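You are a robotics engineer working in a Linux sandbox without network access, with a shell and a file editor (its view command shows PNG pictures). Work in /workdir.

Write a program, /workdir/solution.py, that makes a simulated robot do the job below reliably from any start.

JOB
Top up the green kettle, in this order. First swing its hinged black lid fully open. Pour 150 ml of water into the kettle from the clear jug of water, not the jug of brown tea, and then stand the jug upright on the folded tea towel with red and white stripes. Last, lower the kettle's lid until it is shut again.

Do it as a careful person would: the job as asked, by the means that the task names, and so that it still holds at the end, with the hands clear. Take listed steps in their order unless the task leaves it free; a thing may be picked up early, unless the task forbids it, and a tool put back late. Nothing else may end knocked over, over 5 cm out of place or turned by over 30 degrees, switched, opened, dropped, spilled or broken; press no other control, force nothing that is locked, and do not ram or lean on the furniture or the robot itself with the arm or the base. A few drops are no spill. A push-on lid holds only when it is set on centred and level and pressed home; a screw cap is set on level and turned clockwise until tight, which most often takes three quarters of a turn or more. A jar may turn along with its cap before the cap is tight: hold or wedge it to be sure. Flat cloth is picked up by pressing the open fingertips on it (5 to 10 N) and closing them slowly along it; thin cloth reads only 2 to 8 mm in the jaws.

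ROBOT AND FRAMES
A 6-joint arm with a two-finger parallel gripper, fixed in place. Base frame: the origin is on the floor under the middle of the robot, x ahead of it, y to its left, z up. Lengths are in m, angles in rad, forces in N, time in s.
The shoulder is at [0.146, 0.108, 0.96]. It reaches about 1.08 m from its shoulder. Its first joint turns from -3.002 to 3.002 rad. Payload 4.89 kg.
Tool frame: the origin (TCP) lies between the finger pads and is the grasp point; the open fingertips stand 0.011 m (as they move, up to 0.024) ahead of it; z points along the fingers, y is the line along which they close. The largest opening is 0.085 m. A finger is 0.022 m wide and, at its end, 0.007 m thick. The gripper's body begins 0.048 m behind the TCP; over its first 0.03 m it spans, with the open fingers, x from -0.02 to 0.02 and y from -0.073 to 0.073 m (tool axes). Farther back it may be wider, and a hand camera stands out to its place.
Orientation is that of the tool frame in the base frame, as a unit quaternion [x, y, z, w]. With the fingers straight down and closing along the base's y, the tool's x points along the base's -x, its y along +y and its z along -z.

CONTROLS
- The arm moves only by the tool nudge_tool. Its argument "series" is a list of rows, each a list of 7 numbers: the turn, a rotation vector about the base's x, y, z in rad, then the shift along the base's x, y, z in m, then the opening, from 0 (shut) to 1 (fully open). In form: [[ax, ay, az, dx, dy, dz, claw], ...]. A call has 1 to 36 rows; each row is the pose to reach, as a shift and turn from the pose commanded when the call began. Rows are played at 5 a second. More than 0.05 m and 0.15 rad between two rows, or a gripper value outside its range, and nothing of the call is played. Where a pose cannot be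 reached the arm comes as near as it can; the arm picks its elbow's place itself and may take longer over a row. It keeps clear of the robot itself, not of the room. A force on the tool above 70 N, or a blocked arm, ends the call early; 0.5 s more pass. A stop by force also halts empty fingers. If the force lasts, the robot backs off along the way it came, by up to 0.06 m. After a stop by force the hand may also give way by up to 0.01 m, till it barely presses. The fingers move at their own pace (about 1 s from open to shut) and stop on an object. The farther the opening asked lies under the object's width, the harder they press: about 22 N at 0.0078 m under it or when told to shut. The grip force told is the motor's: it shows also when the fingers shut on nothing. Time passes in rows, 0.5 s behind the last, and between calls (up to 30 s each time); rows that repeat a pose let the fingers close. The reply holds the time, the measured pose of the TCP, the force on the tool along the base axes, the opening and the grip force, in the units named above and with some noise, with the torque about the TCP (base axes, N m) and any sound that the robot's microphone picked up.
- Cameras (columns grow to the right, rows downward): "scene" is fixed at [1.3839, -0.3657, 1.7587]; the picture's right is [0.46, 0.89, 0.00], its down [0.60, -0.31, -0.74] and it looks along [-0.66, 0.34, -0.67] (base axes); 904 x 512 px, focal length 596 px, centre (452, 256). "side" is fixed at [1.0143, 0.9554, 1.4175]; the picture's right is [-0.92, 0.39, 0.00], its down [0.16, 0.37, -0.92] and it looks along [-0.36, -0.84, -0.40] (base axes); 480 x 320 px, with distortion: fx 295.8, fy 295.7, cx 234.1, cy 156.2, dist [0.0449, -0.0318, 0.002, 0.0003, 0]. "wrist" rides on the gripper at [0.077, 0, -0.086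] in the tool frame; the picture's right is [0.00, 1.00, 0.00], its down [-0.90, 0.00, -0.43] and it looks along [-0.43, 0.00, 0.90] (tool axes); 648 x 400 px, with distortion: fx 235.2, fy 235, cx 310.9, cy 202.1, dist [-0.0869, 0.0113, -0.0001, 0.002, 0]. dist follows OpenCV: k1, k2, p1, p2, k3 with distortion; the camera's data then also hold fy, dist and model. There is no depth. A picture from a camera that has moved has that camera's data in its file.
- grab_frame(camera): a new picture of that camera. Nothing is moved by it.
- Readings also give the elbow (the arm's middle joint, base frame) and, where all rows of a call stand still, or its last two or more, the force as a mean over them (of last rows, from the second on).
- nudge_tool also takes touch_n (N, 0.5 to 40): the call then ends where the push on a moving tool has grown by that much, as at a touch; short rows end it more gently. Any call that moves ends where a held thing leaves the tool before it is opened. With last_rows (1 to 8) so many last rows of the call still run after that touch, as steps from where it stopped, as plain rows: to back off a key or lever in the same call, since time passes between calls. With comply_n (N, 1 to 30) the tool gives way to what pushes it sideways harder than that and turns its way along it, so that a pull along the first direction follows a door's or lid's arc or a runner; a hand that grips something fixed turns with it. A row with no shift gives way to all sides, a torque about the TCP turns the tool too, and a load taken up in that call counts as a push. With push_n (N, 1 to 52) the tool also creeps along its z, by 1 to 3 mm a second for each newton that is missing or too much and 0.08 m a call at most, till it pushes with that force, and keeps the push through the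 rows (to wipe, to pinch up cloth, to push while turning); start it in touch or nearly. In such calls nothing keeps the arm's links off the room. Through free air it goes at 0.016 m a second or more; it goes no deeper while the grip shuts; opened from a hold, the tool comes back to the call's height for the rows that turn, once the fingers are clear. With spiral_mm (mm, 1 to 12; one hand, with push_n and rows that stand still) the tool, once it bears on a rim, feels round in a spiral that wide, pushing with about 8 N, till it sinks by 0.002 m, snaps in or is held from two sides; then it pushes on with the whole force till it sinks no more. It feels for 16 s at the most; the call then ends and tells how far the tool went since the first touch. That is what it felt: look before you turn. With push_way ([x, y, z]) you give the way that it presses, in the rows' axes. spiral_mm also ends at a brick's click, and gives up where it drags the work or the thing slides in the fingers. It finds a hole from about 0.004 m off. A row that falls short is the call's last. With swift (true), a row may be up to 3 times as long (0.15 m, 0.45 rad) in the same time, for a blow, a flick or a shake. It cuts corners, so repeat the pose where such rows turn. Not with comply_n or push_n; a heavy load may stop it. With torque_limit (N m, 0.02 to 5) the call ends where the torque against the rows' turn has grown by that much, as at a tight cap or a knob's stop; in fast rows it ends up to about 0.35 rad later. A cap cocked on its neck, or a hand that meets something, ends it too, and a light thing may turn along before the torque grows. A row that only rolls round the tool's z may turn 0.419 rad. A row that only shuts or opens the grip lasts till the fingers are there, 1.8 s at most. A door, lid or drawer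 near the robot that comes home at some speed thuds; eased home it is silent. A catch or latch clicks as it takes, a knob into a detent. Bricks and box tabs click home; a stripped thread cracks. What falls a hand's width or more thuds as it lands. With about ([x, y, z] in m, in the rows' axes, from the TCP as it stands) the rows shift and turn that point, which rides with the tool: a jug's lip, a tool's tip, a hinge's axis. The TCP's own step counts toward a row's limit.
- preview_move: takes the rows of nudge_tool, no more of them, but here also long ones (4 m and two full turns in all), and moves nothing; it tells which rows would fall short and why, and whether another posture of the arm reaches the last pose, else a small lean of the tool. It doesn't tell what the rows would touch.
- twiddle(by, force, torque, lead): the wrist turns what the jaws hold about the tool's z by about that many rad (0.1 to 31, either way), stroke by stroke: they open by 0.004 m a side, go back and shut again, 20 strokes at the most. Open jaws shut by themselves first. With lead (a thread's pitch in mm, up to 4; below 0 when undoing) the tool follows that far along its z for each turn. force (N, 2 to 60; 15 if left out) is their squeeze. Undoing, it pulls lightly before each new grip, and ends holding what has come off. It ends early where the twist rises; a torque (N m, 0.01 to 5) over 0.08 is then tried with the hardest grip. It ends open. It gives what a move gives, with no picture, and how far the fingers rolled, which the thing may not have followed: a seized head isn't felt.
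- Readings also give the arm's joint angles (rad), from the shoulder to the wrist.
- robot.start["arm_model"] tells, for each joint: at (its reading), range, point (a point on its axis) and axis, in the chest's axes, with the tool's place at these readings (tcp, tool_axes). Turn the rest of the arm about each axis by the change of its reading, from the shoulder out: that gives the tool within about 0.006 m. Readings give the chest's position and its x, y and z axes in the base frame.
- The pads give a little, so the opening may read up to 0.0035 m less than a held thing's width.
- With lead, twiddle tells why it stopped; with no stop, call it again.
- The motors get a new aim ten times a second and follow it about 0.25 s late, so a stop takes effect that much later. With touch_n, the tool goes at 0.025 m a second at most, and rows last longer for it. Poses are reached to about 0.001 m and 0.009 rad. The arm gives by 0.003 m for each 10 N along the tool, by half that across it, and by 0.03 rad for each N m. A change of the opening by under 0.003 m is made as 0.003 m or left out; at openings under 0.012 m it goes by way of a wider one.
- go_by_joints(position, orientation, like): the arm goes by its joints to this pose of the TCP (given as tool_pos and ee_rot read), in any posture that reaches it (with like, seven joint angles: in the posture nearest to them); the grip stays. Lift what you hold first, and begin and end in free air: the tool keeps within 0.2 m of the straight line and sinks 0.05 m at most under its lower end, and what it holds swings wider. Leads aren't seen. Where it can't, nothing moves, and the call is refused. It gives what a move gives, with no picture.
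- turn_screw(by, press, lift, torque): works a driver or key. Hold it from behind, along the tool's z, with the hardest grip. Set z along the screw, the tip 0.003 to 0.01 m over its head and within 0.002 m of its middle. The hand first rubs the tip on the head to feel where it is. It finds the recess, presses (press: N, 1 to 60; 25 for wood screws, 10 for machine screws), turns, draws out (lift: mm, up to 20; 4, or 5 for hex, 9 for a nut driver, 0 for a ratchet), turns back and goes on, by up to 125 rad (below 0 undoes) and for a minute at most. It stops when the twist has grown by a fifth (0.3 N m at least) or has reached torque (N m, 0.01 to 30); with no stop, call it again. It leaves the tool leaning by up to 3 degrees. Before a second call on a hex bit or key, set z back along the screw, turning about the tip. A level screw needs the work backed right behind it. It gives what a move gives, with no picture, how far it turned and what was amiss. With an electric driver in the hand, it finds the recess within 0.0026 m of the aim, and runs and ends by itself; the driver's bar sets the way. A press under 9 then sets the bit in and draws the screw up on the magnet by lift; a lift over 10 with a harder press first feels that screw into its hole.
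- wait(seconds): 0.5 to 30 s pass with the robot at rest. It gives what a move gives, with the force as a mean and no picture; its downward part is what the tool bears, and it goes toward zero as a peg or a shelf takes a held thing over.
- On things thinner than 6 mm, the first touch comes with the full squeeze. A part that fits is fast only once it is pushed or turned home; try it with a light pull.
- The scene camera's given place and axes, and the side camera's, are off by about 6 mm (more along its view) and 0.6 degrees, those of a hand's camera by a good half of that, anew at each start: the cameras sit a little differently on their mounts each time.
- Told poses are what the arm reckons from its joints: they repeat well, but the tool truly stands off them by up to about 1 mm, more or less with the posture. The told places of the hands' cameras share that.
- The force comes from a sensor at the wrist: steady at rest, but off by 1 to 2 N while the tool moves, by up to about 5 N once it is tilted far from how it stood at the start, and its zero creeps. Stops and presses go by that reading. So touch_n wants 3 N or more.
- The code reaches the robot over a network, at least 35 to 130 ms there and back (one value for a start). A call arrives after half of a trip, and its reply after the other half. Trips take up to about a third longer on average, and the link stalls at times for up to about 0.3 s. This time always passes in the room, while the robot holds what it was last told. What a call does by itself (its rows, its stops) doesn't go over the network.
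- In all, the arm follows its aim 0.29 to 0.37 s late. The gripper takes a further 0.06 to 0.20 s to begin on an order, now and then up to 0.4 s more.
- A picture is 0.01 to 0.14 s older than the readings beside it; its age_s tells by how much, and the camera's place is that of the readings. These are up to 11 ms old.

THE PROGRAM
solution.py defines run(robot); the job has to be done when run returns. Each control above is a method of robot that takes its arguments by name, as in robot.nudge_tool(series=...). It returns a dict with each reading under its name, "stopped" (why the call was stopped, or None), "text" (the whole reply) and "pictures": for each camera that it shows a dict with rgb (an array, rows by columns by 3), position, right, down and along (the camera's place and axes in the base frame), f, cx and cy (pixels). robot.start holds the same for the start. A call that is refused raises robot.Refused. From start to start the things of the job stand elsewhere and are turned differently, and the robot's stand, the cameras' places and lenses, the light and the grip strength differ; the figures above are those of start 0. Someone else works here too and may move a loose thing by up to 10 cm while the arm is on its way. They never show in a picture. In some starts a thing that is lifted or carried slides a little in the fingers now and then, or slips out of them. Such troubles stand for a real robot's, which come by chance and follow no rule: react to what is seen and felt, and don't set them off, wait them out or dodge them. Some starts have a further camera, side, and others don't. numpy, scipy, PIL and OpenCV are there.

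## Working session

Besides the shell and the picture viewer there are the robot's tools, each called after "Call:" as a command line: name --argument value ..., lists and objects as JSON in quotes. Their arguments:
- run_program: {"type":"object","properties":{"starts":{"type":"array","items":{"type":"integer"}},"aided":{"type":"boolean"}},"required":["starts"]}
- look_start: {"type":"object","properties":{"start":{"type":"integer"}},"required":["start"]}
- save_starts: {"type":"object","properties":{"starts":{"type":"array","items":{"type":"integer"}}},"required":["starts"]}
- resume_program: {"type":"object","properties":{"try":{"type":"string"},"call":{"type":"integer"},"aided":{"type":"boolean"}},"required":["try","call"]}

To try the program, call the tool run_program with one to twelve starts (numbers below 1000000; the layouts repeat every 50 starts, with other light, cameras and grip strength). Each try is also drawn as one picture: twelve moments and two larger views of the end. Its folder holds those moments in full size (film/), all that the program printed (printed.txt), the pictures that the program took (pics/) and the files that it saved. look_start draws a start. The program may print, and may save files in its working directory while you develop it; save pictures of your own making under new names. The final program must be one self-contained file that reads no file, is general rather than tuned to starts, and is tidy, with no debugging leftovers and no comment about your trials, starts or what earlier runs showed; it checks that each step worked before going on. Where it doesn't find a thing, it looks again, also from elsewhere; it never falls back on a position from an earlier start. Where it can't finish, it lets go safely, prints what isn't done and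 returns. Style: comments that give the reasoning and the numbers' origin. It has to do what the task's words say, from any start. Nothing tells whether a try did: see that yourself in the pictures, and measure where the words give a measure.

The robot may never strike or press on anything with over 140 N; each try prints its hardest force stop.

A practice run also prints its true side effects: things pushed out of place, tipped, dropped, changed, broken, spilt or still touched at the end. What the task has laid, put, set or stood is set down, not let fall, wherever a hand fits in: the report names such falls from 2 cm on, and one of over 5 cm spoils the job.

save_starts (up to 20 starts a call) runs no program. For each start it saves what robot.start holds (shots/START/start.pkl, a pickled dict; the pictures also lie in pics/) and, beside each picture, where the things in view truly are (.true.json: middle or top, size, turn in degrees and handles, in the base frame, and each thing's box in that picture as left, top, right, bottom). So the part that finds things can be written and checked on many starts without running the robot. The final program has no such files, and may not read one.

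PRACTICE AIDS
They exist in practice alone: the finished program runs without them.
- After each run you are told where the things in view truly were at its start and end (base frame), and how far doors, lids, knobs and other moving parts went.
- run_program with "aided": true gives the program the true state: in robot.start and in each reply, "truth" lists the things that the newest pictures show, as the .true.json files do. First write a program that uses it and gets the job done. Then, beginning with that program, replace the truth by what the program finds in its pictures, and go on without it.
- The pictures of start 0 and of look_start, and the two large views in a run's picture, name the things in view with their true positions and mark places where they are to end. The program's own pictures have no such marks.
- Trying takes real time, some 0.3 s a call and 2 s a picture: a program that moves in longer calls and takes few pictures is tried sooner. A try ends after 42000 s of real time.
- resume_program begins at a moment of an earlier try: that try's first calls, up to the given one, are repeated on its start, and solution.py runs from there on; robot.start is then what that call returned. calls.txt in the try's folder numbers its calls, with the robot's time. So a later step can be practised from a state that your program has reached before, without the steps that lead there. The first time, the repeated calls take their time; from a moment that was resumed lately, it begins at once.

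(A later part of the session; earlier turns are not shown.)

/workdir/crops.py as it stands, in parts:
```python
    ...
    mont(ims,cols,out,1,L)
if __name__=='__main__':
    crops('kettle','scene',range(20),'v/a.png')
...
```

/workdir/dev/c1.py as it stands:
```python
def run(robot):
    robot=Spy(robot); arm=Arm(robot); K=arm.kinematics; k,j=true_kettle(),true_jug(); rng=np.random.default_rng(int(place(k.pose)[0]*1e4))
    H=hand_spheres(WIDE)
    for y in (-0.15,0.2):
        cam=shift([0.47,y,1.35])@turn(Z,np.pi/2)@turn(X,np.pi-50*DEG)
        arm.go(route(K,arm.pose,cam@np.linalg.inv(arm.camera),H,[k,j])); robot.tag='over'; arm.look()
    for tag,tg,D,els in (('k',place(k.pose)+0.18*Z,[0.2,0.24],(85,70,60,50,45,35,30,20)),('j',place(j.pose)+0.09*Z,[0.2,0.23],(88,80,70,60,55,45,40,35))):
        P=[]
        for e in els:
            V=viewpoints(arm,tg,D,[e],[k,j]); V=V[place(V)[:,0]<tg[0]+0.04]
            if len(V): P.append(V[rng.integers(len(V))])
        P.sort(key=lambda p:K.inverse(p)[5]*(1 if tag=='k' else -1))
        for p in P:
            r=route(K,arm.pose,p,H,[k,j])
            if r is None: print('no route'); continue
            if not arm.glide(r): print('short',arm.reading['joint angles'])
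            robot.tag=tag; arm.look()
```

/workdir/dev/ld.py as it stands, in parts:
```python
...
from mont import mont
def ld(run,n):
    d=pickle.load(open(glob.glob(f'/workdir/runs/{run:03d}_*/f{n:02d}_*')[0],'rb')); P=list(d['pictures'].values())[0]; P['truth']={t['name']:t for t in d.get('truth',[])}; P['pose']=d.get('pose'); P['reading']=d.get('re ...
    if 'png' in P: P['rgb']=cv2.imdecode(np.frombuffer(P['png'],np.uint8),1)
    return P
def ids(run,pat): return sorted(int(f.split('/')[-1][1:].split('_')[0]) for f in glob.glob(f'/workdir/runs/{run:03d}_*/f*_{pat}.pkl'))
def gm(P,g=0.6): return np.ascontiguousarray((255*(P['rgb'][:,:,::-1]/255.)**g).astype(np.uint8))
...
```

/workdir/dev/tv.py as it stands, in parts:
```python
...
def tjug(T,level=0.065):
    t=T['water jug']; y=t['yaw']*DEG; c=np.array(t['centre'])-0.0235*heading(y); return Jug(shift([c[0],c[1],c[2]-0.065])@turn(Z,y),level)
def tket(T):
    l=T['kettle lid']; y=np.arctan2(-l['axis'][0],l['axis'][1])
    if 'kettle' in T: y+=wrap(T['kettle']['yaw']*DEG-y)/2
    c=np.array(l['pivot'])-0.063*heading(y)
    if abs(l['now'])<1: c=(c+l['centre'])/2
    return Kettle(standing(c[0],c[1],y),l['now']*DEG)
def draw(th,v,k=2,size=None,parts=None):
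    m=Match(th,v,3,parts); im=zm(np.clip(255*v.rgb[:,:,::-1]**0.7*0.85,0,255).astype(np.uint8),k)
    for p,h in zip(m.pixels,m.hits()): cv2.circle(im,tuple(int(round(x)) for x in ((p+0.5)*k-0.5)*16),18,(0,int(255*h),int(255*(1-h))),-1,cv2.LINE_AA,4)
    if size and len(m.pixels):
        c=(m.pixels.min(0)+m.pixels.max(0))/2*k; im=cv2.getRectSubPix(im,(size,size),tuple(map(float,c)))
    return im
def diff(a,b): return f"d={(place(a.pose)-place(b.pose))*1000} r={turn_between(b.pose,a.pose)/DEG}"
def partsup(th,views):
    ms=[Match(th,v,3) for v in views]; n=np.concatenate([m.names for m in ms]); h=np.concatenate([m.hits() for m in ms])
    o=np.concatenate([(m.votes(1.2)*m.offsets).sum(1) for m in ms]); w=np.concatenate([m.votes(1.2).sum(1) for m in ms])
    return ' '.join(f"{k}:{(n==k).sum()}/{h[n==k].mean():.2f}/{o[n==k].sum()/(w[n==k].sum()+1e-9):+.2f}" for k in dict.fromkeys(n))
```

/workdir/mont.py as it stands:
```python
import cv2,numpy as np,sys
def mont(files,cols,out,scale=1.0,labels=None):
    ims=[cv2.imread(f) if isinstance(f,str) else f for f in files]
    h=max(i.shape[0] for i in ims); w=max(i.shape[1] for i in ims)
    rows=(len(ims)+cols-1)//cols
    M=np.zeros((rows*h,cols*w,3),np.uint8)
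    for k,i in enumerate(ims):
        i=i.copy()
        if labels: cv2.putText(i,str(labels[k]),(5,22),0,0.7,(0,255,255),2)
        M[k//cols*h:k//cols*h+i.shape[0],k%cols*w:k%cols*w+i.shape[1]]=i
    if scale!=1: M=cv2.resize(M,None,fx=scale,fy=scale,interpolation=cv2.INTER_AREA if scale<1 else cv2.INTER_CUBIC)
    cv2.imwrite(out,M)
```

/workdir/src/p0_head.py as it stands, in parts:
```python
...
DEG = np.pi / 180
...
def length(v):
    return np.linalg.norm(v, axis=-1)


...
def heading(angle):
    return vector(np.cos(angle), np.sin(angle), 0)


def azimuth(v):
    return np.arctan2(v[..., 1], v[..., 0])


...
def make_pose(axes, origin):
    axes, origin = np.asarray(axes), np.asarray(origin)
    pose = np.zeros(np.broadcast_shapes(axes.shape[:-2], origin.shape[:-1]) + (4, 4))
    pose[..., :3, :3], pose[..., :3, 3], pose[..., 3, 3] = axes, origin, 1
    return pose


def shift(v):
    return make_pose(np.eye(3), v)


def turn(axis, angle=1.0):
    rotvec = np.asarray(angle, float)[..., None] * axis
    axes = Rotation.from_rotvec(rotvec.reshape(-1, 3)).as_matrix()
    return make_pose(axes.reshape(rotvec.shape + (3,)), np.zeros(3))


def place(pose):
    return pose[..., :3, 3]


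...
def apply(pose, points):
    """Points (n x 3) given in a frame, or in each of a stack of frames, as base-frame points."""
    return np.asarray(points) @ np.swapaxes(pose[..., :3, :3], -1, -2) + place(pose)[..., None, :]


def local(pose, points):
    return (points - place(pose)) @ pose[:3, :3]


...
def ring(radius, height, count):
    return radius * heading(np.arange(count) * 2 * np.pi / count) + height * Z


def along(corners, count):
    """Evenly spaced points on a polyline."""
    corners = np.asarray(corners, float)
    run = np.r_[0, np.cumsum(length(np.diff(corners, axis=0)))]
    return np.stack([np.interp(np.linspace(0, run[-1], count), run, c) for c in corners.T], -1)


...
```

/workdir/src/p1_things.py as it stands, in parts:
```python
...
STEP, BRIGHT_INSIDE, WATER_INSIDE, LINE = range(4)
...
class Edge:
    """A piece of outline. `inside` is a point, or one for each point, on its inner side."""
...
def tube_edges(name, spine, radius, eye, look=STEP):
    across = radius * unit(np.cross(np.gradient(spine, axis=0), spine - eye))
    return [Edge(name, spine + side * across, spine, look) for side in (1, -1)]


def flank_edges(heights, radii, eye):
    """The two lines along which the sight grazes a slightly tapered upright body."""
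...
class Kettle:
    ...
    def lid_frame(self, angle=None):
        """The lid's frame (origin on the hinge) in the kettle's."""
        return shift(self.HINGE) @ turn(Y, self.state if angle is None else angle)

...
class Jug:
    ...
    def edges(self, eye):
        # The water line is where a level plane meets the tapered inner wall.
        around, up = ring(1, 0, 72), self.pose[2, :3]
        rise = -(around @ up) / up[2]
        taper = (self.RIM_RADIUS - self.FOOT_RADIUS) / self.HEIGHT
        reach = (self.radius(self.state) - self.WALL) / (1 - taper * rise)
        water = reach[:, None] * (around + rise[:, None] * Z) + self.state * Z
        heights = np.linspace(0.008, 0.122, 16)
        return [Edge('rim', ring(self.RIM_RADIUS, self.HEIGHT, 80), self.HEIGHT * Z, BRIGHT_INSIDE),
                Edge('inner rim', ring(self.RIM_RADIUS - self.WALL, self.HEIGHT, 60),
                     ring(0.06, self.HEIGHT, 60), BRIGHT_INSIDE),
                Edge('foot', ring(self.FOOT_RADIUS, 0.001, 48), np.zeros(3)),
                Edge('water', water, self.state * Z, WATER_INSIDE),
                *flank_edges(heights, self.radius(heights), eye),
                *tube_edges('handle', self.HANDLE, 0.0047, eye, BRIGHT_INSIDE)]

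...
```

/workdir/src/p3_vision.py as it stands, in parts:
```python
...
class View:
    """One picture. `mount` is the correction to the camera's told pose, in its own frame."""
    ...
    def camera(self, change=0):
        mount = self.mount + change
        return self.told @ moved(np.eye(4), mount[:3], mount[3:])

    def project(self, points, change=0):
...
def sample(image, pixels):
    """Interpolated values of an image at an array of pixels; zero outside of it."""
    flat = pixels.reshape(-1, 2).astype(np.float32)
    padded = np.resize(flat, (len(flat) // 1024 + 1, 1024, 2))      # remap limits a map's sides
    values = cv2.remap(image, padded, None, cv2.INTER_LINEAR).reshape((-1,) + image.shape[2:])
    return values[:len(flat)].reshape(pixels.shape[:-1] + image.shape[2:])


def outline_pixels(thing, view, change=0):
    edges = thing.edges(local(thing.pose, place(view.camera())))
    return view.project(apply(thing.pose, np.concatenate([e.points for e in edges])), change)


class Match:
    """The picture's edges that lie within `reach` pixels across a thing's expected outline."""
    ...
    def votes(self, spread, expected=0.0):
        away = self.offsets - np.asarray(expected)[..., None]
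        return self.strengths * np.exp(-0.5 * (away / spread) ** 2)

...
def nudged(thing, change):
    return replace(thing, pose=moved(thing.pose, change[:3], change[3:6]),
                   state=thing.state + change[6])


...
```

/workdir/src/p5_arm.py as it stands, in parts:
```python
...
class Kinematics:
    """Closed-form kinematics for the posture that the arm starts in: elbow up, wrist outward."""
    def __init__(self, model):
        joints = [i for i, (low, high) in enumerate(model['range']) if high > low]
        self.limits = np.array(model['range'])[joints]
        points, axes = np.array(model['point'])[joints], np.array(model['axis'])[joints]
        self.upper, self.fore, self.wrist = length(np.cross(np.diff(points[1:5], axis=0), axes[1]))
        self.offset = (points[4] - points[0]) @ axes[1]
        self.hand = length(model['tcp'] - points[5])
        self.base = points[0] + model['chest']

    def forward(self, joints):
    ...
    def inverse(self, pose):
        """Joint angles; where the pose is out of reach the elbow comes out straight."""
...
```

```bash
cd /workdir && python - <<'E'
import re
s=open('src/p5_arm.py').read()
s=s.replace("""        self.upper, self.fore, self.wrist = length(np.cross(np.diff(points[1:5], axis=0), axes[1]))
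        self.offset = (points[4] - points[0]) @ axes[1]
        self.hand = length(model['tcp'] - points[5])
""","""        self.upper, self.fore = length(np.cross(np.diff(points[1:4], axis=0), axes[1]))
        self.offset = (points[4] - points[0]) @ axes[1]
        self.wrist = abs((points[5] - points[3]) @ axes[4])
        self.hand = abs((model['tcp'] - points[4]) @ axes[5])
""")
open('src/p5_arm.py','w').write(s)
E
cd dev && python - <<'E'
from tv import *
for s in (0,1,6,8):
    d=pickle.load(open(f'/workdir/shots/{s}/start.pkl','rb'))
    K=Kinematics({**d['arm_model'],'chest':d['chest position']})
    print({k:v for k,v in K.__dict__.items() if k!='limits'})
    T=make_pose(Rotation.from_quat(d['ee_rot']).as_matrix(),d['tool_pos'])
    print(K.inverse(T),d['joint angles'], abs(K.forward(K.inverse(T))-T).max())
print(d['arm_model'])
E
```

```text
{'upper': np.float64(0.42495694377082904), 'fore': np.float64(0.3920063399848029), 'offset': np.float64(0.13396295000000003), 'wrist': np.float64(0.09999369999999999), 'hand': np.float64(0.24205004999999993), 'base': array([0.0599, 0.0001, 0.9599])}
[-0.6714 -0.1878  1.1927  1.005   1.5708 -0.6694] [-0.672, -0.188, 0.0, 1.194, 1.005, 1.571, -0.67] 8.326672684688674e-17
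{'upper': np.float64(0.4249403765939642), 'fore': np.float64(0.3919729128757125), 'offset': np.float64(0.13398447000000002), 'wrist': np.float64(0.10001698999999996), 'hand': np.float64(0.24202171), 'base': array([0.06  , 0.0001, 0.96  ])}
[-0.443  -0.315   1.3186  1.0054  1.5699 -0.443 ] [-0.443, -0.314, 0.0, 1.318, 1.005, 1.571, -0.443] 2.220446049250313e-16
{'upper': np.float64(0.4250244770092537), 'fore': np.float64(0.39198700034710565), 'offset': np.float64(0.13399264000000005), 'wrist': np.float64(0.10002589), 'hand': np.float64(0.24207811999999992), 'base': array([ 0.0601, -0.0001,  0.9599])}
[-0.9212 -0.3282  1.3955  1.0673  1.5708 -0.9212] [-0.92, -0.328, 0.0, 1.396, 1.068, 1.571, -0.92] 1.6653345369377348e-16
{'upper': np.float64(0.4249559143398105), 'fore': np.float64(0.3920152920612674), 'offset': np.float64(0.13400209999999999), 'wrist': np.float64(0.10000611999999999), 'hand': np.float64(0.24202393), 'base': array([ 0.06  , -0.0001,  0.9598])}
[-1.1782 -0.2009  1.0735  0.8725  1.5708 -1.1782] [-1.178, -0.201, 0.0, 1.073, 0.873, 1.571, -1.178] 5.657383923461338e-17
{'at': [-1.17792, -0.20106, 0.0, 1.07408, 0.87319, 1.57097, -1.17775], 'range': [[-2.96706, 2.96706], [-1.65806, 1.95477], [0.0, 0.0], [0.03491, 2.86234], [-1.15192, 4.76475], [-2.96706, 2.96706], [-3.05433, 3.05433]], 'point': [[0.06, 0.0, 0.0], [0.1875, 0.0528, 0.0], [0.1875, 0.0528, 0.0], [0.034, 0.0811, 0.4164], [0.149, -0.1964, 0.6683], [0.2663, -0.1478, 0.6683], [0.3046, -0.2402, 0.5683]], 'axis': [[0.0, 0.0, 1.0], [0.9238, 0.3828, 0.0], [0.0, 0.0, 0.0], [0.9238, 0.3828, 0.0], [-0.9238, -0.3828, 0.0], [-0.3828, 0.9238, -0.0002], [-0.0001, -0.0003, -1.0]], 'slides': [False, False, False, False, False, False, False], 'tcp': [0.3045, -0.2403, 0.4263], 'tool_axes': [[-1.0, 0.0002, 0.0001], [0.0002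, 1.0, -0.0003], [-0.0001, -0.0003, -1.0]]}
```

```bash
cd /workdir && cat src/p*.py dev/devhook.py dev/c1.py > solution.py && python -c "import solution"
```

```text
(no output)
```

Call:
run_program --starts '[1,8,16,17]' --aided true

```text
start 1: the program ran to its end; ended at 83 s after 54 calls; force stops 0; side effects: none; picture: runs/012_start1/film.png
truly, at the start (base frame, m): kettle lid middle [0.675, -0.239, 1.071], turned to -0.0 degrees (shut 0.0, open 95.0); water jug middle [0.745, 0.03, 0.935], turned 13.0 degrees; kettle middle [0.7, -0.248, 0.967], turned -21.0 degrees; folded tea towel middle [0.734, 0.257, 0.878], turned -14.0 degrees
truly, at the end (base frame, m): kettle lid middle [0.675, -0.239, 1.071], turned to -0.0 degrees (shut 0.0, open 95.0); water jug middle [0.745, 0.03, 0.935], turned 13.0 degrees; kettle middle [0.7, -0.248, 0.967], turned -21.0 degrees; folded tea towel middle [0.734, 0.257, 0.878], turned -14.0 degrees; food box lid middle [0.96, 0.09, 0.938], turned -84.0 degrees; rice bowl middle [0.922, -0.05, 0.897], turned -90.0 degrees; food box middle [0.96, 0.09, 0.903], turned -84.0 degrees; lotus seeds jar lid middle [1.06, 0.23, 0.963], turned -90.0 degrees; lotus seeds jar middle [1.06, 0.23, 0.918], turned -90.0 degrees; kumquat middle [1.09, 0.049, 0.883], turned -40.0 degrees
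truly, parts that move: kettle lid turns from 0 (shut) to 95 (open) degrees: -0 at the start, -0 to -0 on the way, -0 at the end; kettle hundred degree key slides from 0 (shut) to 3 (open) mm: -0 at the start, -0 to -0 on the way, -0 at the end; kettle eighty five degree key slides from 0 (shut) to 3 (open) mm: -0 at the start, -0 to -0 on the way, -0 at the end; kettle forty five degree key slides from 0 (shut) to 3 (open) mm: -0 at the start, -0 to -0 on the way, -0 at the end

start 8: the program ran to its end; ended at 80 s after 54 calls; force stops 0; side effects: none; picture: runs/012_start8/film.png
truly, at the start (base frame, m): kettle lid middle [0.729, -0.131, 1.071], turned to -0.0 degrees (shut 0.0, open 95.0); water jug middle [0.759, 0.036, 0.935], turned 140.0 degrees; kettle middle [0.756, -0.132, 0.967], turned -1.0 degrees; folded tea towel middle [0.731, 0.275, 0.878], turned 31.0 degrees
truly, at the end (base frame, m): kettle lid middle [0.729, -0.131, 1.071], turned to -0.0 degrees (shut 0.0, open 95.0); water jug middle [0.759, 0.036, 0.935], turned 140.0 degrees; kettle middle [0.756, -0.132, 0.967], turned -1.0 degrees; folded tea towel middle [0.731, 0.275, 0.878], turned 31.0 degrees; food box lid middle [1.01, 0.09, 0.938], turned -84.0 degrees; rice bowl middle [0.972, -0.05, 0.897], turned -90.0 degrees; food box middle [1.01, 0.09, 0.903], turned -84.0 degrees; lotus seeds jar lid middle [1.11, 0.23, 0.963], turned -90.0 degrees; lotus seeds jar middle [1.11, 0.23, 0.918], turned -90.0 degrees; kumquat middle [1.14, 0.049, 0.883], turned -40.0 degrees; colander middle [1.12, -0.125, 0.918], turned -90.0 degrees; kumquat middle [1.16, 0.109, 0.883], turned -90.0 degrees
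truly, parts that move: kettle lid turns from 0 (shut) to 95 (open) degrees: -0 at the start, -0 to -0 on the way, -0 at the end

start 16: the program ran to its end; ended at 79 s after 54 calls; force stops 0; side effects: none; picture: runs/012_start16/film.png
truly, at the start (base frame, m): kettle lid middle [0.656, -0.115, 1.071], turned to -0.0 degrees (shut 0.0, open 95.0); water jug middle [0.654, 0.157, 0.935], turned 72.0 degrees; kettle middle [0.663, -0.089, 0.967], turned 74.0 degrees; folded tea towel middle [0.878, 0.263, 0.878], turned 71.0 degrees
truly, at the end (base frame, m): kettle lid middle [0.656, -0.115, 1.071], turned to -0.0 degrees (shut 0.0, open 95.0); water jug middle [0.654, 0.157, 0.935], turned 72.0 degrees; kettle middle [0.663, -0.089, 0.967], turned 74.0 degrees; folded tea towel middle [0.878, 0.263, 0.878], turned 71.0 degrees; food box lid middle [0.96, 0.04, 0.938], turned -84.0 degrees; food box middle [0.96, 0.04, 0.903], turned -84.0 degrees; lotus seeds jar lid middle [1.06, 0.18, 0.963], turned -90.0 degrees; tumbler middle [0.935, 0.43, 0.925], turned -90.0 degrees; rice bowl middle [0.922, -0.1, 0.897], turned -90.0 degrees; lotus seeds jar middle [1.06, 0.18, 0.918], turned -90.0 degrees
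truly, parts that move: kettle lid turns from 0 (shut) to 95 (open) degrees: -0 at the start, -0 to -0 on the way, -0 at the end

start 17: the program ran to its end; ended at 75 s after 54 calls; force stops 0; side effects: none; picture: runs/012_start17/film.png
truly, at the start (base frame, m): kettle lid middle [0.696, -0.085, 1.071], turned to -0.0 degrees (shut 0.0, open 95.0); water jug middle [0.713, 0.156, 0.935], turned 80.0 degrees; kettle middle [0.669, -0.085, 0.967], turned 179.0 degrees; folded tea towel middle [0.756, 0.47, 0.878], turned -156.0 degrees
truly, at the end (base frame, m): kettle lid middle [0.696, -0.085, 1.071], turned to -0.0 degrees (shut 0.0, open 95.0); water jug middle [0.713, 0.156, 0.935], turned 80.0 degrees; kettle middle [0.669, -0.085, 0.967], turned 179.0 degrees; folded tea towel middle [0.756, 0.47, 0.878], turned -156.0 degrees; food box lid middle [0.96, 0.14, 0.938], turned -84.0 degrees; rice bowl middle [0.922, 0.0, 0.897], turned -90.0 degrees; food box middle [0.96, 0.14, 0.903], turned -84.0 degrees
truly, parts that move: kettle lid turns from 0 (shut) to 95 (open) degrees: -0 at the start, -0 to -0 on the way, -0 at the end
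```

```bash
cd /workdir && ls runs/ runs/012_start1; cat runs/012_start*/printed.txt | head -30
python - <<'E'
s=open('/workdir/dev/ld.py').read()
s=s.replace("def ld(run,n):\n    d=pickle.load(open(glob.glob(f'/workdir/runs/{run:03d}_*/f{n:02d}_*')[0],'rb'))","def rdir(run): return f'/workdir/runs/{run:03d}_*' if isinstance(run,int) else f'/workdir/runs/{run[0]:03d}_start{run[1]}'\ndef ld(run,n):\n    d=pickle.load(open(glob.glob(f'{rdir(run)}/f{n:02d}_*')[0],'rb'))")
s=s.replace("glob.glob(f'/workdir/runs/{run:03d}_*/f*_{pat}.pkl')","glob.glob(f'{rdir(run)}/f*_{pat}.pkl')")
open('/workdir/dev/ld.py','w').write(s)
E
cd dev; python - <<'E'
from ld import *
r=(12,8)
mont([gm(ld(r,i),0.8) for i in range(1,19)],3,'../v/a.png',0.9)
E
```

```text
runs/:
002_start1
003_start1
004_start6
005_start6
006_start6
007_start6
008_start6
009_start6
010_start6
011_start6
012_start1
012_start16
012_start17
012_start8

runs/012_start1:
calls.txt
f01_wrist_runover.pkl
f02_wrist_runover.pkl
f03_wrist_runk.pkl
f04_wrist_runk.pkl
f05_wrist_runk.pkl
f06_wrist_runk.pkl
f07_wrist_runk.pkl
f08_wrist_runk.pkl
f09_wrist_runk.pkl
f10_wrist_runk.pkl
f11_wrist_runj.pkl
f12_wrist_runj.pkl
f13_wrist_runj.pkl
f14_wrist_runj.pkl
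f15_wrist_runj.pkl
f16_wrist_runj.pkl
f17_wrist_runj.pkl
f18_wrist_runj.pkl
film
film.png
pics
printed.txt
solution.py
```

View /workdir/v/a.png

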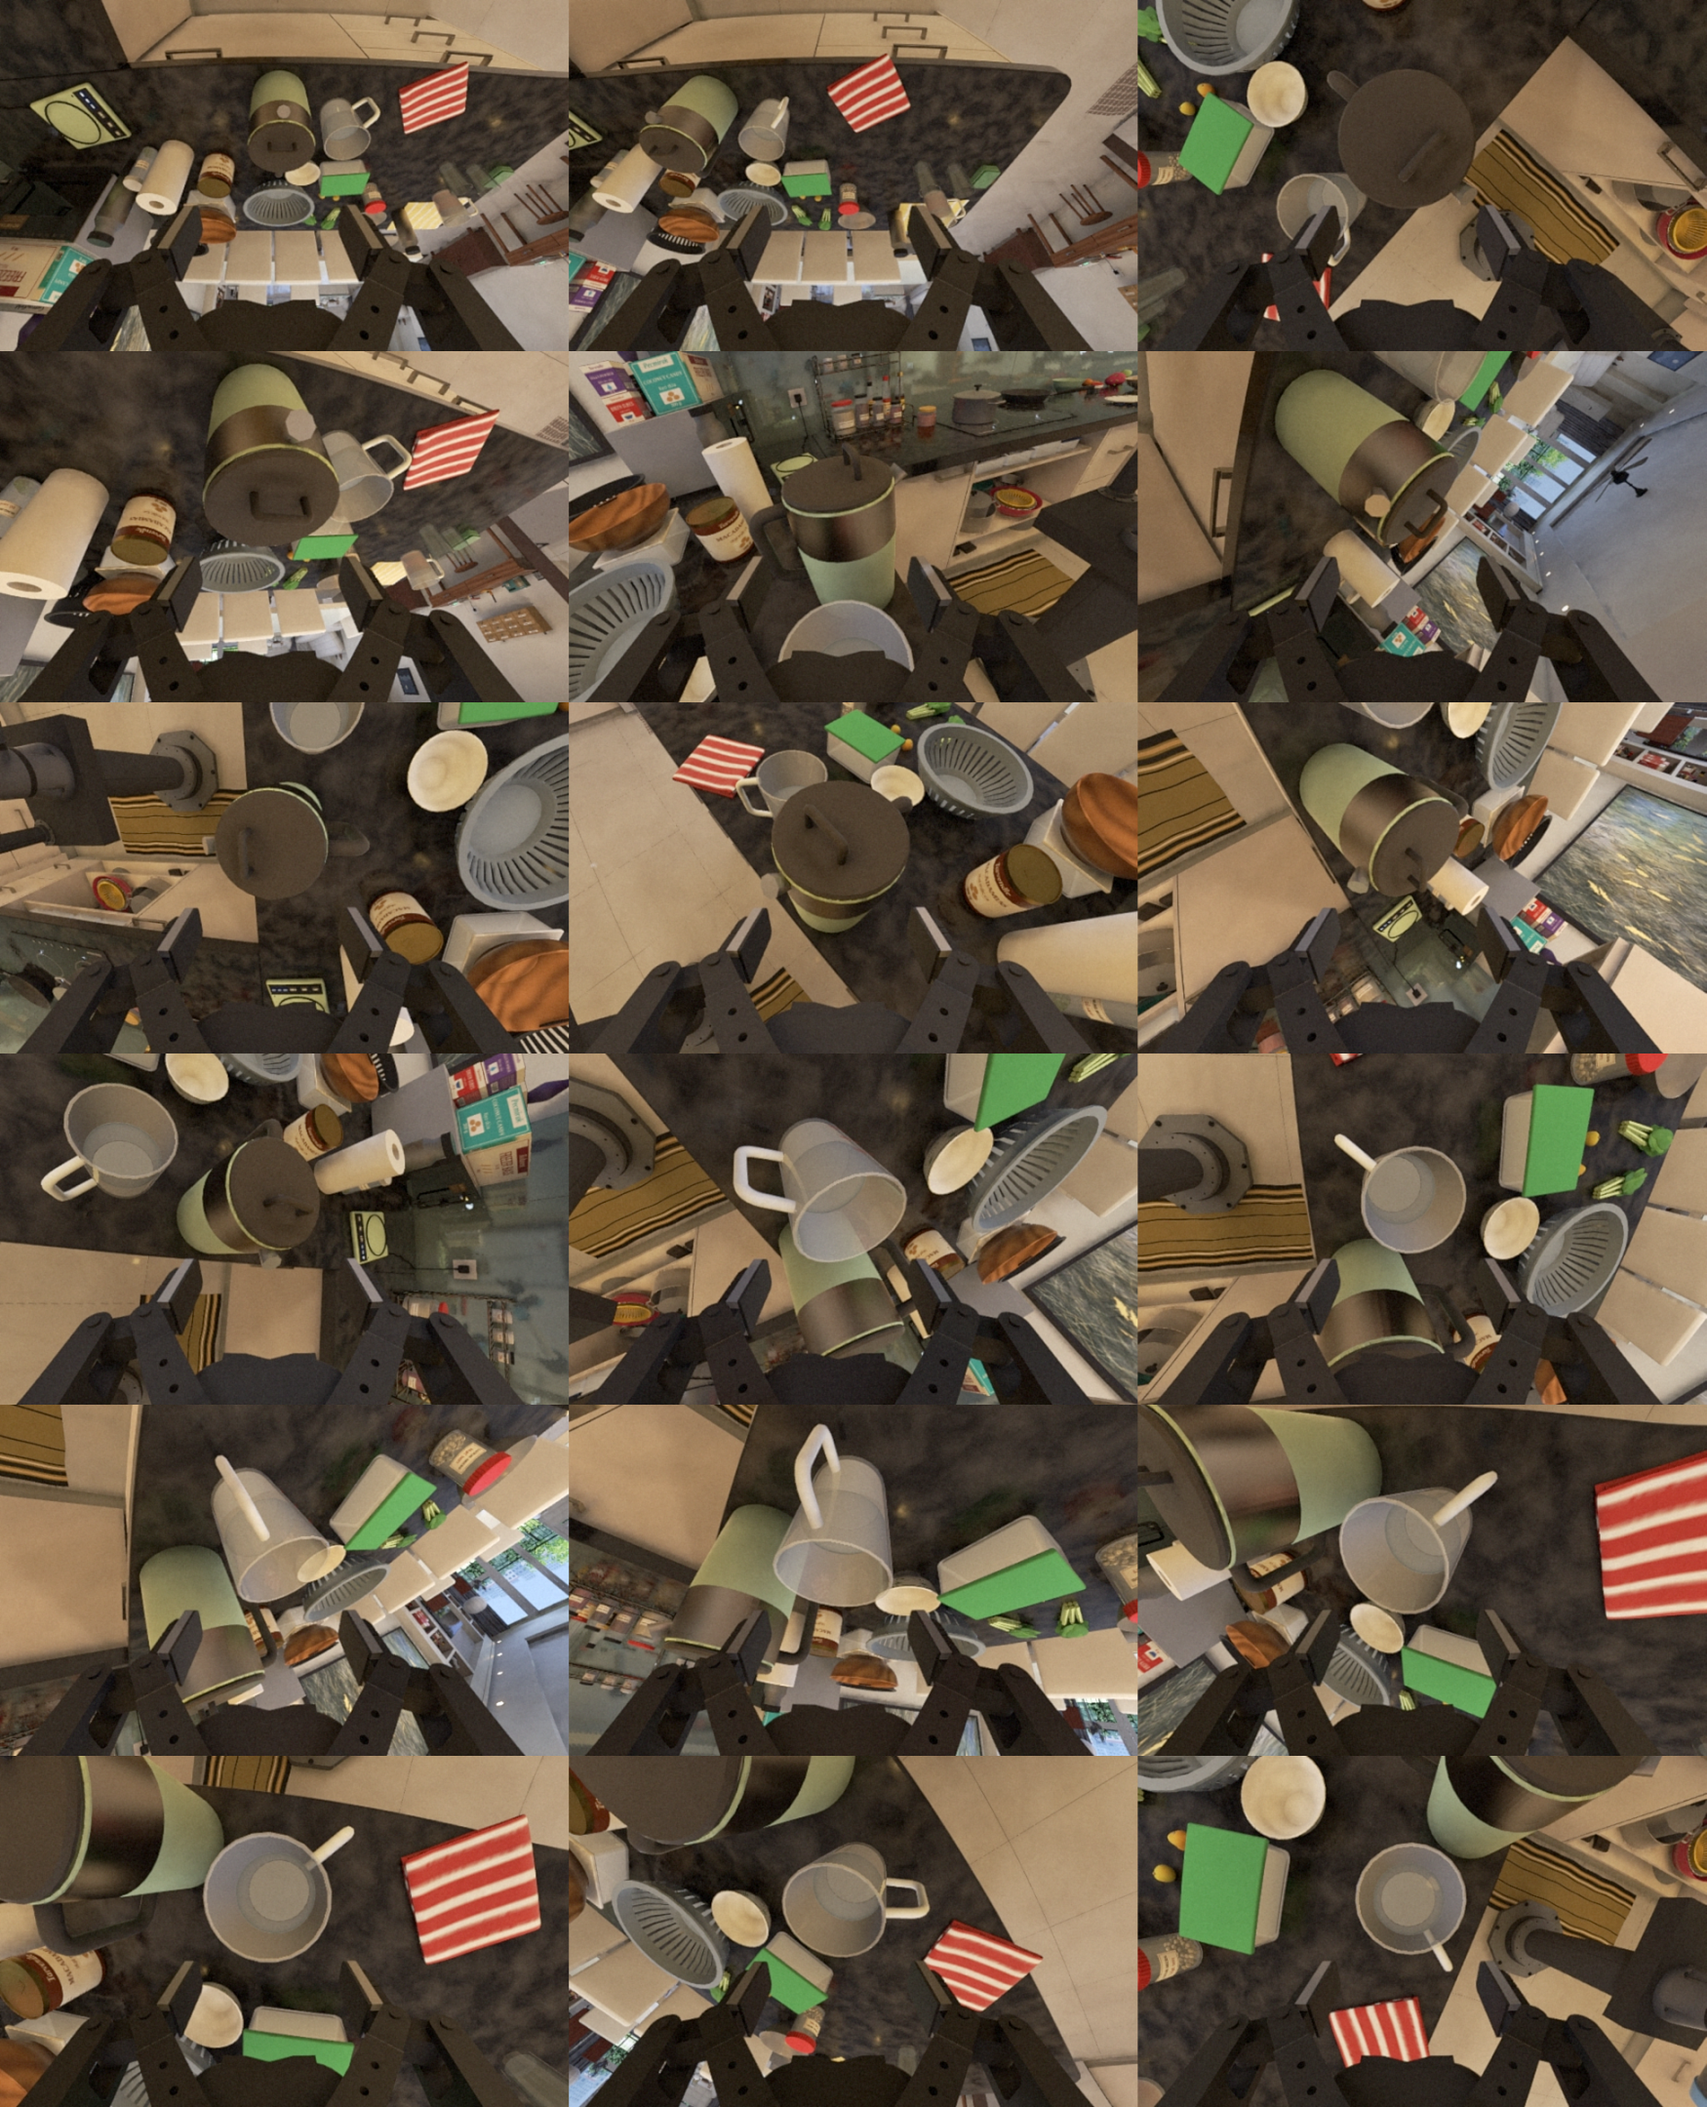

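```bash
cd /workdir/dev && cat > ba.py <<'E'
from tv import *
import time
Pm=dict(mouth_r=.0635,mouth_z=.1945,band_r=.0662,band_z=.135,lid_r=.063,lid_top=.004,lid_x=0.,sp_x=-.0745,sp_z=.19,sp_a=-.0087,sp_r=.0095,
 f0=.066,f1=.066,f2=.064,bar_x=-.082,bar_z=.028,bar_w=.02,bar_c=.005,bar_r=.004,kh_x=.110,kh_z1=.176,kh_z2=.172,kh_z3=.060,kh_z4=.057,kh_r=.008,
 rim_r=.0493,H=.13,rim_i=.0473,foot_r=.0435,foot_z=.001,j0=.0435,j1=.0493,jh_x=.092,jh_z1=.1115,jh_z2=.1075,jh_z3=.034,jh_z4=.0295,jh_r=.0047)
class KK(Kettle):
    def edges(self, eye):
        p=types.SimpleNamespace(**Pm)
        lid = self.lid_frame()
        disc = lid @ shift((p.lid_x-self.HINGE[0]) * X)
        face = p.lid_top if local(lid, eye)[2] > 0 else self.LID_UNDER
        spout = shift([p.sp_x, 0, p.sp_z]) @ turn(Y, p.sp_a*100)
        heights = np.linspace(0.015, 0.185, 16)
        w,c=p.bar_w,p.bar_c
        LOOP=np.array([p.bar_x,0,p.bar_z])+along([(0,-w,-.019),(0,-w,-c),(0,-w+c,0),(0,w-c,0),(0,w,-c),(0,w,-.019)],22)
        x=p.kh_x
        HANDLE = along([(0.071, 0, p.kh_z1), (x-.015, 0, p.kh_z2), (x-.004, 0, p.kh_z2-.006), (x, 0, p.kh_z2-.019),
                    (x, 0, p.kh_z3+.018), (x-.004, 0, p.kh_z3+.006), (x-.015, 0, p.kh_z3), (0.072, 0, p.kh_z4)], 28)
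        return [Edge('mouth', ring(p.mouth_r, p.mouth_z, 72), self.HEIGHT * Z, LINE),
                Edge('band', ring(p.band_r, p.band_z, 60), np.zeros(3), BRIGHT_INSIDE),
                Edge('lid', apply(disc, ring(p.lid_r, face, 60)), place(disc)),
                Edge('spout', apply(spout, ring(p.sp_r, 0, 14)), place(spout)),
                *flank_edges(heights, np.interp(heights, [0,0.135, 0.195], [p.f0,p.f1,p.f2]), eye),
                *tube_edges('loop', apply(lid, LOOP), p.bar_r, eye),
                *tube_edges('handle', HANDLE, p.kh_r, eye)]
class JJ(Jug):
    def edges(self, eye):
        p=types.SimpleNamespace(**Pm); E=Jug.edges(self,eye)
        heights = np.linspace(0.008, 0.122, 16); x=p.jh_x
        HANDLE = along([(0.054, 0, p.jh_z1), (x-.011, 0, p.jh_z2), (x-.003, 0, p.jh_z2-.004), (x, 0, p.jh_z2-.0125),
                    (x, 0, p.jh_z3+.012), (x-.003, 0, p.jh_z3+.004), (x-.011, 0, p.jh_z3), (0.051, 0, p.jh_z4)], 28)
        return [Edge('rim', ring(p.rim_r, p.H, 80), self.HEIGHT * Z, BRIGHT_INSIDE),
                Edge('inner rim', ring(p.rim_i, p.H, 60),ring(0.06, self.HEIGHT, 60), BRIGHT_INSIDE),
                Edge('foot', ring(p.foot_r, p.foot_z, 48), np.zeros(3)),E[3],
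                *flank_edges(heights, p.j0+(p.j1-p.j0)*heights/.13, eye),
                *tube_edges('handle', HANDLE, p.jh_r, eye, BRIGHT_INSIDE)]
def bundle(sets,names,reaches):
    # sets: list of dict(things=[th..], views=[[v..]..], free=[[idx]..]); one mount per set
    for reach in reaches:
        n=len(names); cols=[]; 
        for s in sets:
            s['c']=[]; 
            for f in s['free']: s['c'].append(np.arange(n,n+len(f))); n+=len(f)
            s['m']=np.arange(n,n+6); n+=6
        Ms=[];Js=[]
        for s in sets:
            for th,vs,f,c in zip(s['things'],s['views'],s['free'],s['c']):
                for v in vs:
                    m=Match(th,v,reach); J=np.zeros((len(m.pixels),n)); e=1e-5
                    sl=lambda px:((px[m.used]-m.pixels)*m.normals).sum(-1)/e
                    for i,k in enumerate(names):
                        if isinstance(th,Jug)!=(list(Pm).index(k)>=list(Pm).index('rim_r')): continue
                        Pm[k]+=e; J[:,i]=sl(outline_pixels(th,v)); Pm[k]-=e
                    for i,k in zip(c,f): J[:,i]=sl(outline_pixels(nudged(th,e*np.eye(7)[k]),v))
                    for k,i in enumerate(s['m']): J[:,i]=sl(outline_pixels(th,v,e*np.eye(6)[k]))
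                    Ms.append(m);Js.append(J)
        x=np.zeros(n)
        for spread in np.geomspace(reach/1.7,max(reach/6,.7),8):
            A=np.eye(n)/0.01**2; b=np.zeros(n)
            for m,J in zip(Ms,Js):
                w=m.votes(spread,J@x); w/=(w.sum(1,keepdims=True)+.3)*(2*spread)**2
                A+=J.T@(J*w.sum(1,keepdims=True)); b+=J.T@(w*m.offsets).sum(1)
            x=np.linalg.solve(A,b)
        for i,k in enumerate(names): Pm[k]+=x[i]
        for s in sets:
            for t,(f,c) in enumerate(zip(s['free'],s['c'])):
                ch=np.zeros(7); ch[f]=x[c]; s['things'][t]=nudged(s['things'][t],ch)
            for v in {id(v):v for vs in s['views'] for v in vs}.values(): v.mount=v.mount+x[s['m']]
    sd=np.sqrt(np.diag(np.linalg.inv(A)))
    print(' '.join(f'{k}={Pm[k]*1000:.2f}({sd[i]*1000:.2f})' for i,k in enumerate(names)))
if __name__=='__main__':
    sets=[]
    for st in (1,8,16,17):
        r=(12,st); VK=[View(ld(r,i),.085) for i in ids(r,'runk')]; VJ=[View(ld(r,i),.085) for i in ids(r,'runj')]; T=ld(r,1)['truth']
        k=tket(T); j=tjug(T)
        sets.append(dict(things=[KK(k.pose,0),JJ(j.pose,.065)],views=[VK,VJ],free=[[0,1,5],[0,1,5,6]],true=[k,j],st=st))
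    bundle(sets,[],[6,4])
    bundle(sets,list(Pm),[5,4,3,3,3,3])
    for s in sets:
        print(s['st'],diff(s['things'][0],s['true'][0]),diff(s['things'][1],s['true'][1]),s['things'][1].state,s['views'][0][0].mount*1000)
        for t in (0,1): print('   ',partsup(s['things'][t],s['views'][t]))
    pickle.dump((Pm,{s['st']:(s['things'][0].pose,s['things'][1].pose,s['things'][1].state,s['views'][0][0].mount) for s in sets}),open('ba.pkl','wb'))
    s=sets[1]; mont([draw(s['things'][0],v,2,560) for v in s['views'][0][1:7]]+[draw(s['things'][1],v,2,560) for v in s['views'][1][:3]],3,'../v/a.png')
E
time python ba.py
```

```text
mouth_r=62.32(0.08) mouth_z=195.04(0.11) band_r=67.76(0.15) band_z=136.98(0.24) lid_r=61.87(0.07) lid_top=1.16(0.07) lid_x=-0.07(0.07) sp_x=-78.18(0.14) sp_z=193.09(0.16) sp_a=-8.16(0.13) sp_r=10.53(0.11) f0=66.26(0.16) f1=66.53(0.12) f2=63.08(0.19) bar_x=-83.08(0.08) bar_z=27.82(0.11) bar_w=22.01(0.09) bar_c=4.57(0.21) bar_r=3.89(0.04) kh_x=106.53(0.13) kh_z1=178.29(0.33) kh_z2=176.18(0.20) kh_z3=66.58(0.40) kh_z4=61.53(0.66) kh_r=8.62(0.05) rim_r=51.94(0.06) H=130.04(0.07) rim_i=48.68(0.06) foot_r=42.39(0.29) foot_z=-0.69(0.75) j0=43.25(0.13) j1=52.01(0.11) jh_x=87.08(0.11) jh_z1=114.77(0.28) jh_z2=112.00(0.18) jh_z3=38.03(0.26) jh_z4=33.15(0.41) jh_r=5.14(0.04)
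1 d=[ 1.0715 -0.8607  0.    ] r=[0.     0.     0.0048] d=[ 2.4527 -0.1849  0.    ] r=[0.     0.     0.3864] 0.08063717510601236 [-0.4937 -0.505  -5.8481  2.9914 -1.4518 -4.3888]
    mouth:233/0.79/-0.25 band:190/0.38/+0.32 lid:448/0.78/+0.05 spout:102/0.87/-0.09 flank:224/0.79/-0.17 loop:352/0.72/+0.01 handle:248/0.69/-0.01
    rim:640/0.86/+0.03 inner rim:480/0.83/-0.02 foot:81/0.89/-0.18 water:576/0.54/+0.13 flank:202/0.92/-0.06 handle:304/0.83/-0.02
8 d=[0.8219 0.2891 0.    ] r=[ 0.      0.     -0.1738] d=[-2.1466  1.0624  0.    ] r=[ 0.      0.     -0.3655] 0.06467225145979717 [ 1.5349  2.5299 -4.9486 -1.3416  3.8461  1.6724]
    lid:453/0.78/+0.08 spout:112/0.90/+0.04 loop:352/0.69/-0.04 handle:214/0.67/+0.06 mouth:235/0.90/+0.07 band:193/0.39/+0.06 flank:224/0.86/-0.04
    rim:640/0.91/+0.04 inner rim:480/0.92/+0.04 foot:76/0.90/-0.19 water:576/0.54/-0.11 flank:202/0.89/-0.05 handle:434/0.76/+0.03
16 d=[0.0718 1.3166 0.    ] r=[ 0.      0.     -0.0311] d=[1.1671 2.7827 0.    ] r=[0.     0.     0.3811] 0.06965263916448619 [ 1.0617  2.0521  2.3641  2.445  -0.7909  3.018 ]
    mouth:229/0.86/+0.07 band:184/0.35/-0.03 lid:453/0.75/+0.11 spout:104/0.87/-0.08 flank:223/0.83/-0.00 loop:352/0.70/-0.06 handle:352/0.62/+0.01
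    rim:640/0.87/-0.01 inner rim:480/0.92/+0.07 foot:74/0.90/+0.06 water:576/0.54/+0.04 flank:202/0.88/-0.08 handle:367/0.81/-0.06
17 d=[-1.2502 -0.2012  0.    ] r=[ 0.      0.     -0.2321] d=[0.0164 1.9209 0.    ] r=[0.     0.     0.1896] 0.07501228880502848 [ 6.4622 -0.9925  7.5014  4.7483  3.6923 -0.2235]
    mouth:231/0.85/+0.06 band:184/0.31/+0.34 lid:450/0.70/+0.04 spout:101/0.80/+0.03 flank:224/0.76/+0.05 loop:352/0.68/-0.07 handle:387/0.72/-0.07
    rim:640/0.87/+0.07 inner rim:480/0.68/+0.11 foot:74/0.77/+0.08 water:576/0.51/+0.10 flank:202/0.89/+0.06 handle:352/0.77/+0.18
real	0m10.562s
user	0m11.493s
sys	0m0.391s
```

View /workdir/v/a.png

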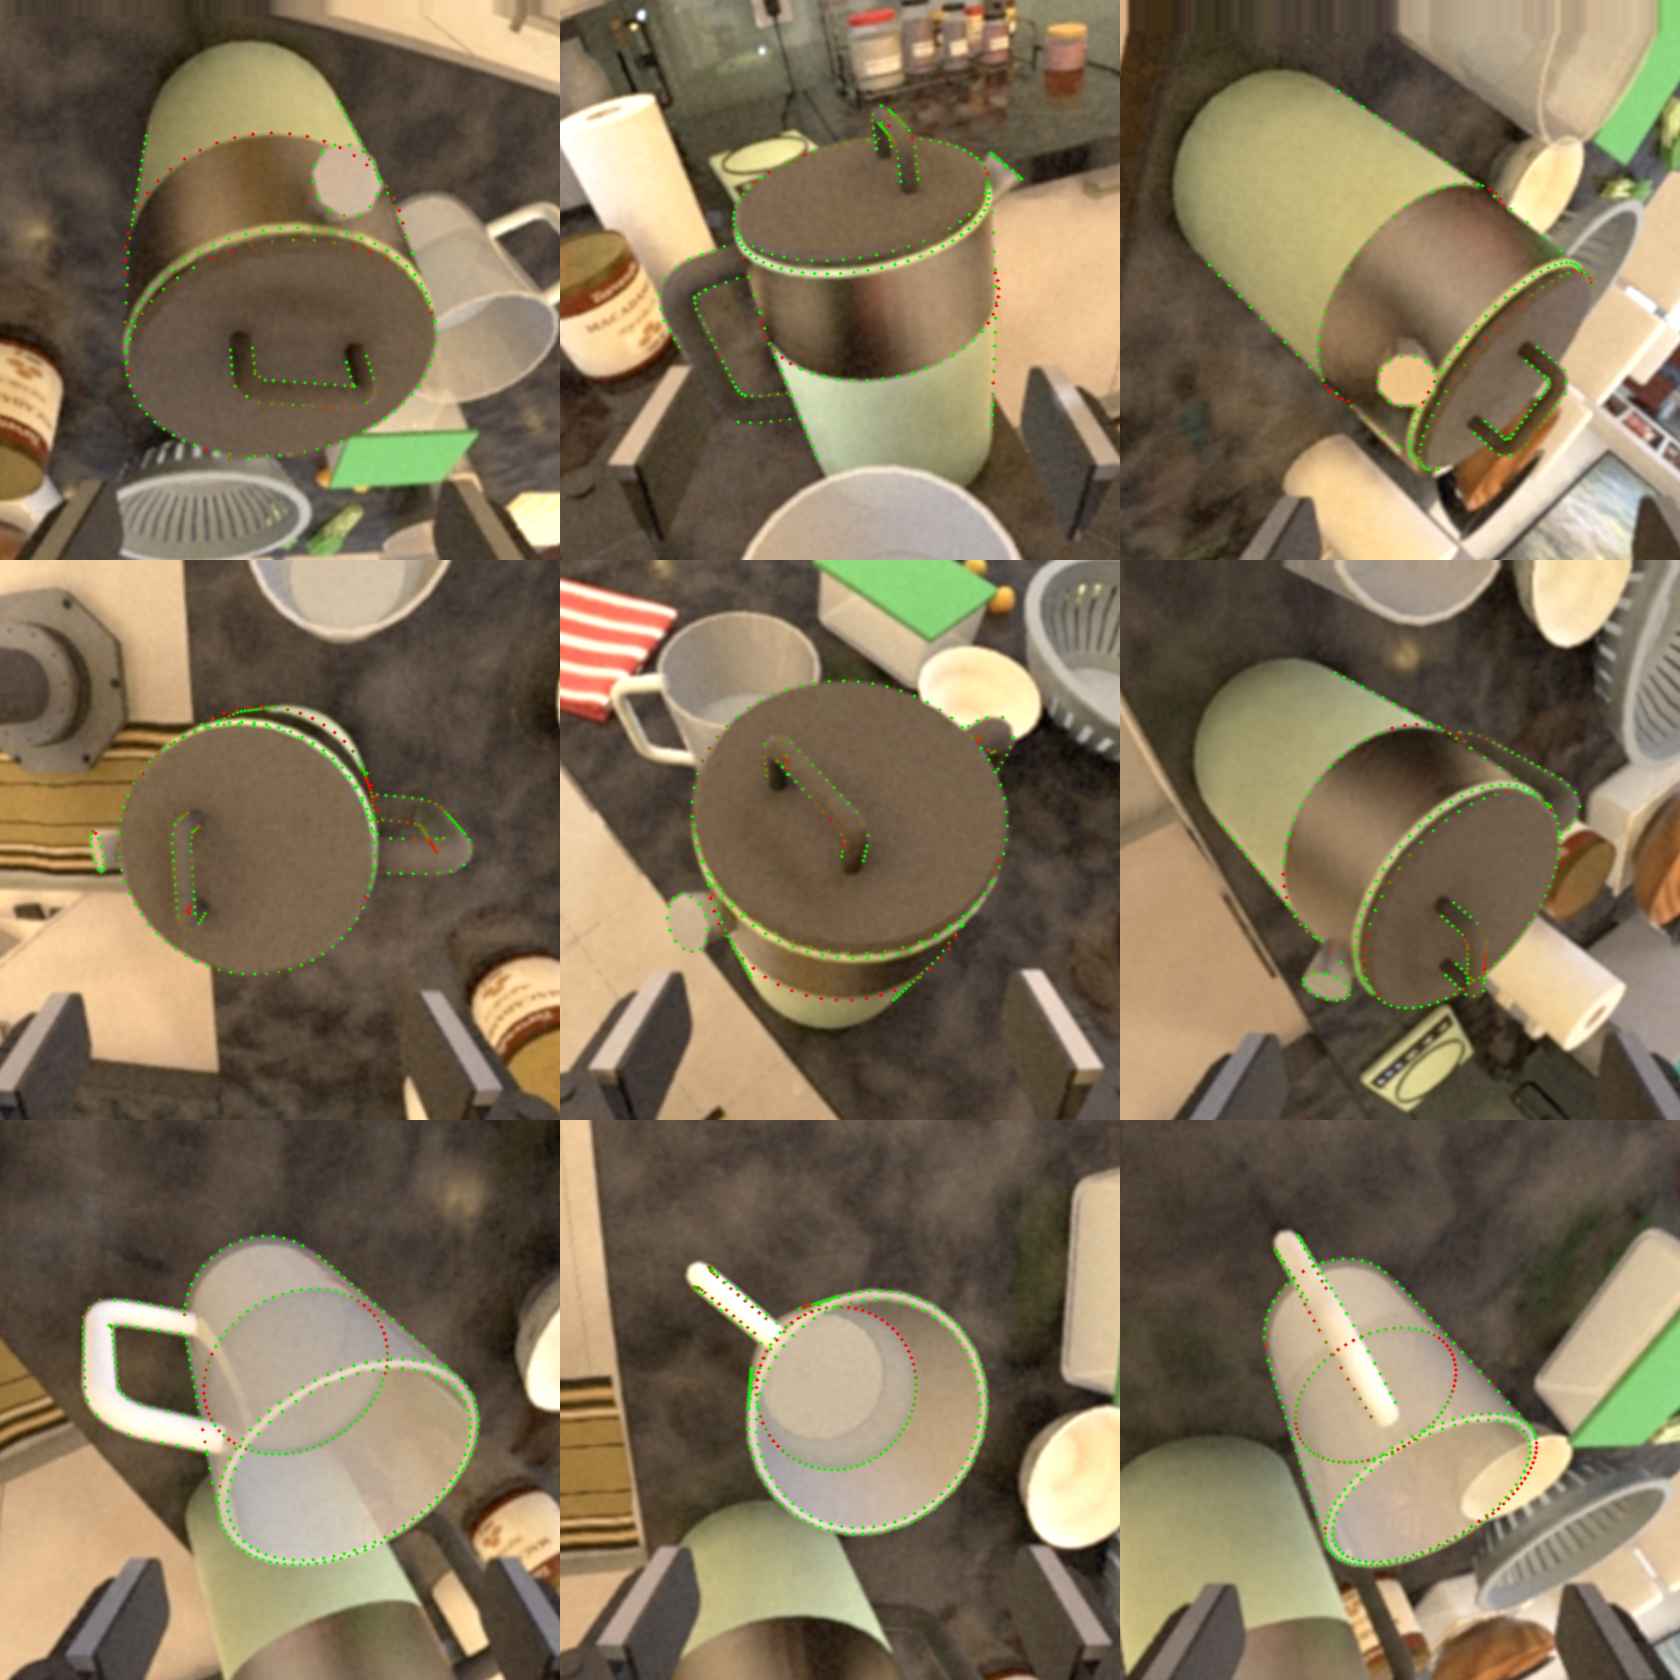

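```bash
cd /workdir/dev && cat > u1.py <<'E'
from tv import *
Pm,R=pickle.load(open('ba.pkl','rb'))
ims=[]
for st in (16,1):
    r=(12,st); kp,jp,lev,mt=R[st]
    for i in ids(r,'runj'):
        v=View(ld(r,i),.085,mt)
        A,Hh=np.meshgrid(np.linspace(0,2*np.pi,560),np.arange(0.135,-0.002,-0.0004))
        rad=0.0418+(0.0505-0.0418)*Hh/.13
        px=v.project(apply(jp,(rad[...,None]*heading(A)+Hh[...,None]*Z).reshape(-1,3))).reshape(A.shape+(2,))
        im=sample(v.rgb,px)[...,::-1]; m=np.median(im); im=np.clip(128+(im-m)/m*300,0,255).astype(np.uint8).copy()
        for z in range(0,131,10):
            y=int((0.135-z/1000)/0.0004); cv2.putText(im,f'-{z}',(0,y+3),0,0.35,(0,0,255),1)
        e=local(jp,place(v.camera())); cv2.putText(im,f'{st}/{i} az{azimuth(e)/DEG%360:.0f} el{np.arctan2(e[2]-.09,length(e[:2]))/DEG:.0f}',(200,330),0,0.5,(0,255,255),1)
        ims.append(im)
mont(ims[:15],3,'../v/a.png')
E
python u1.py
```

```text
(no output)
```

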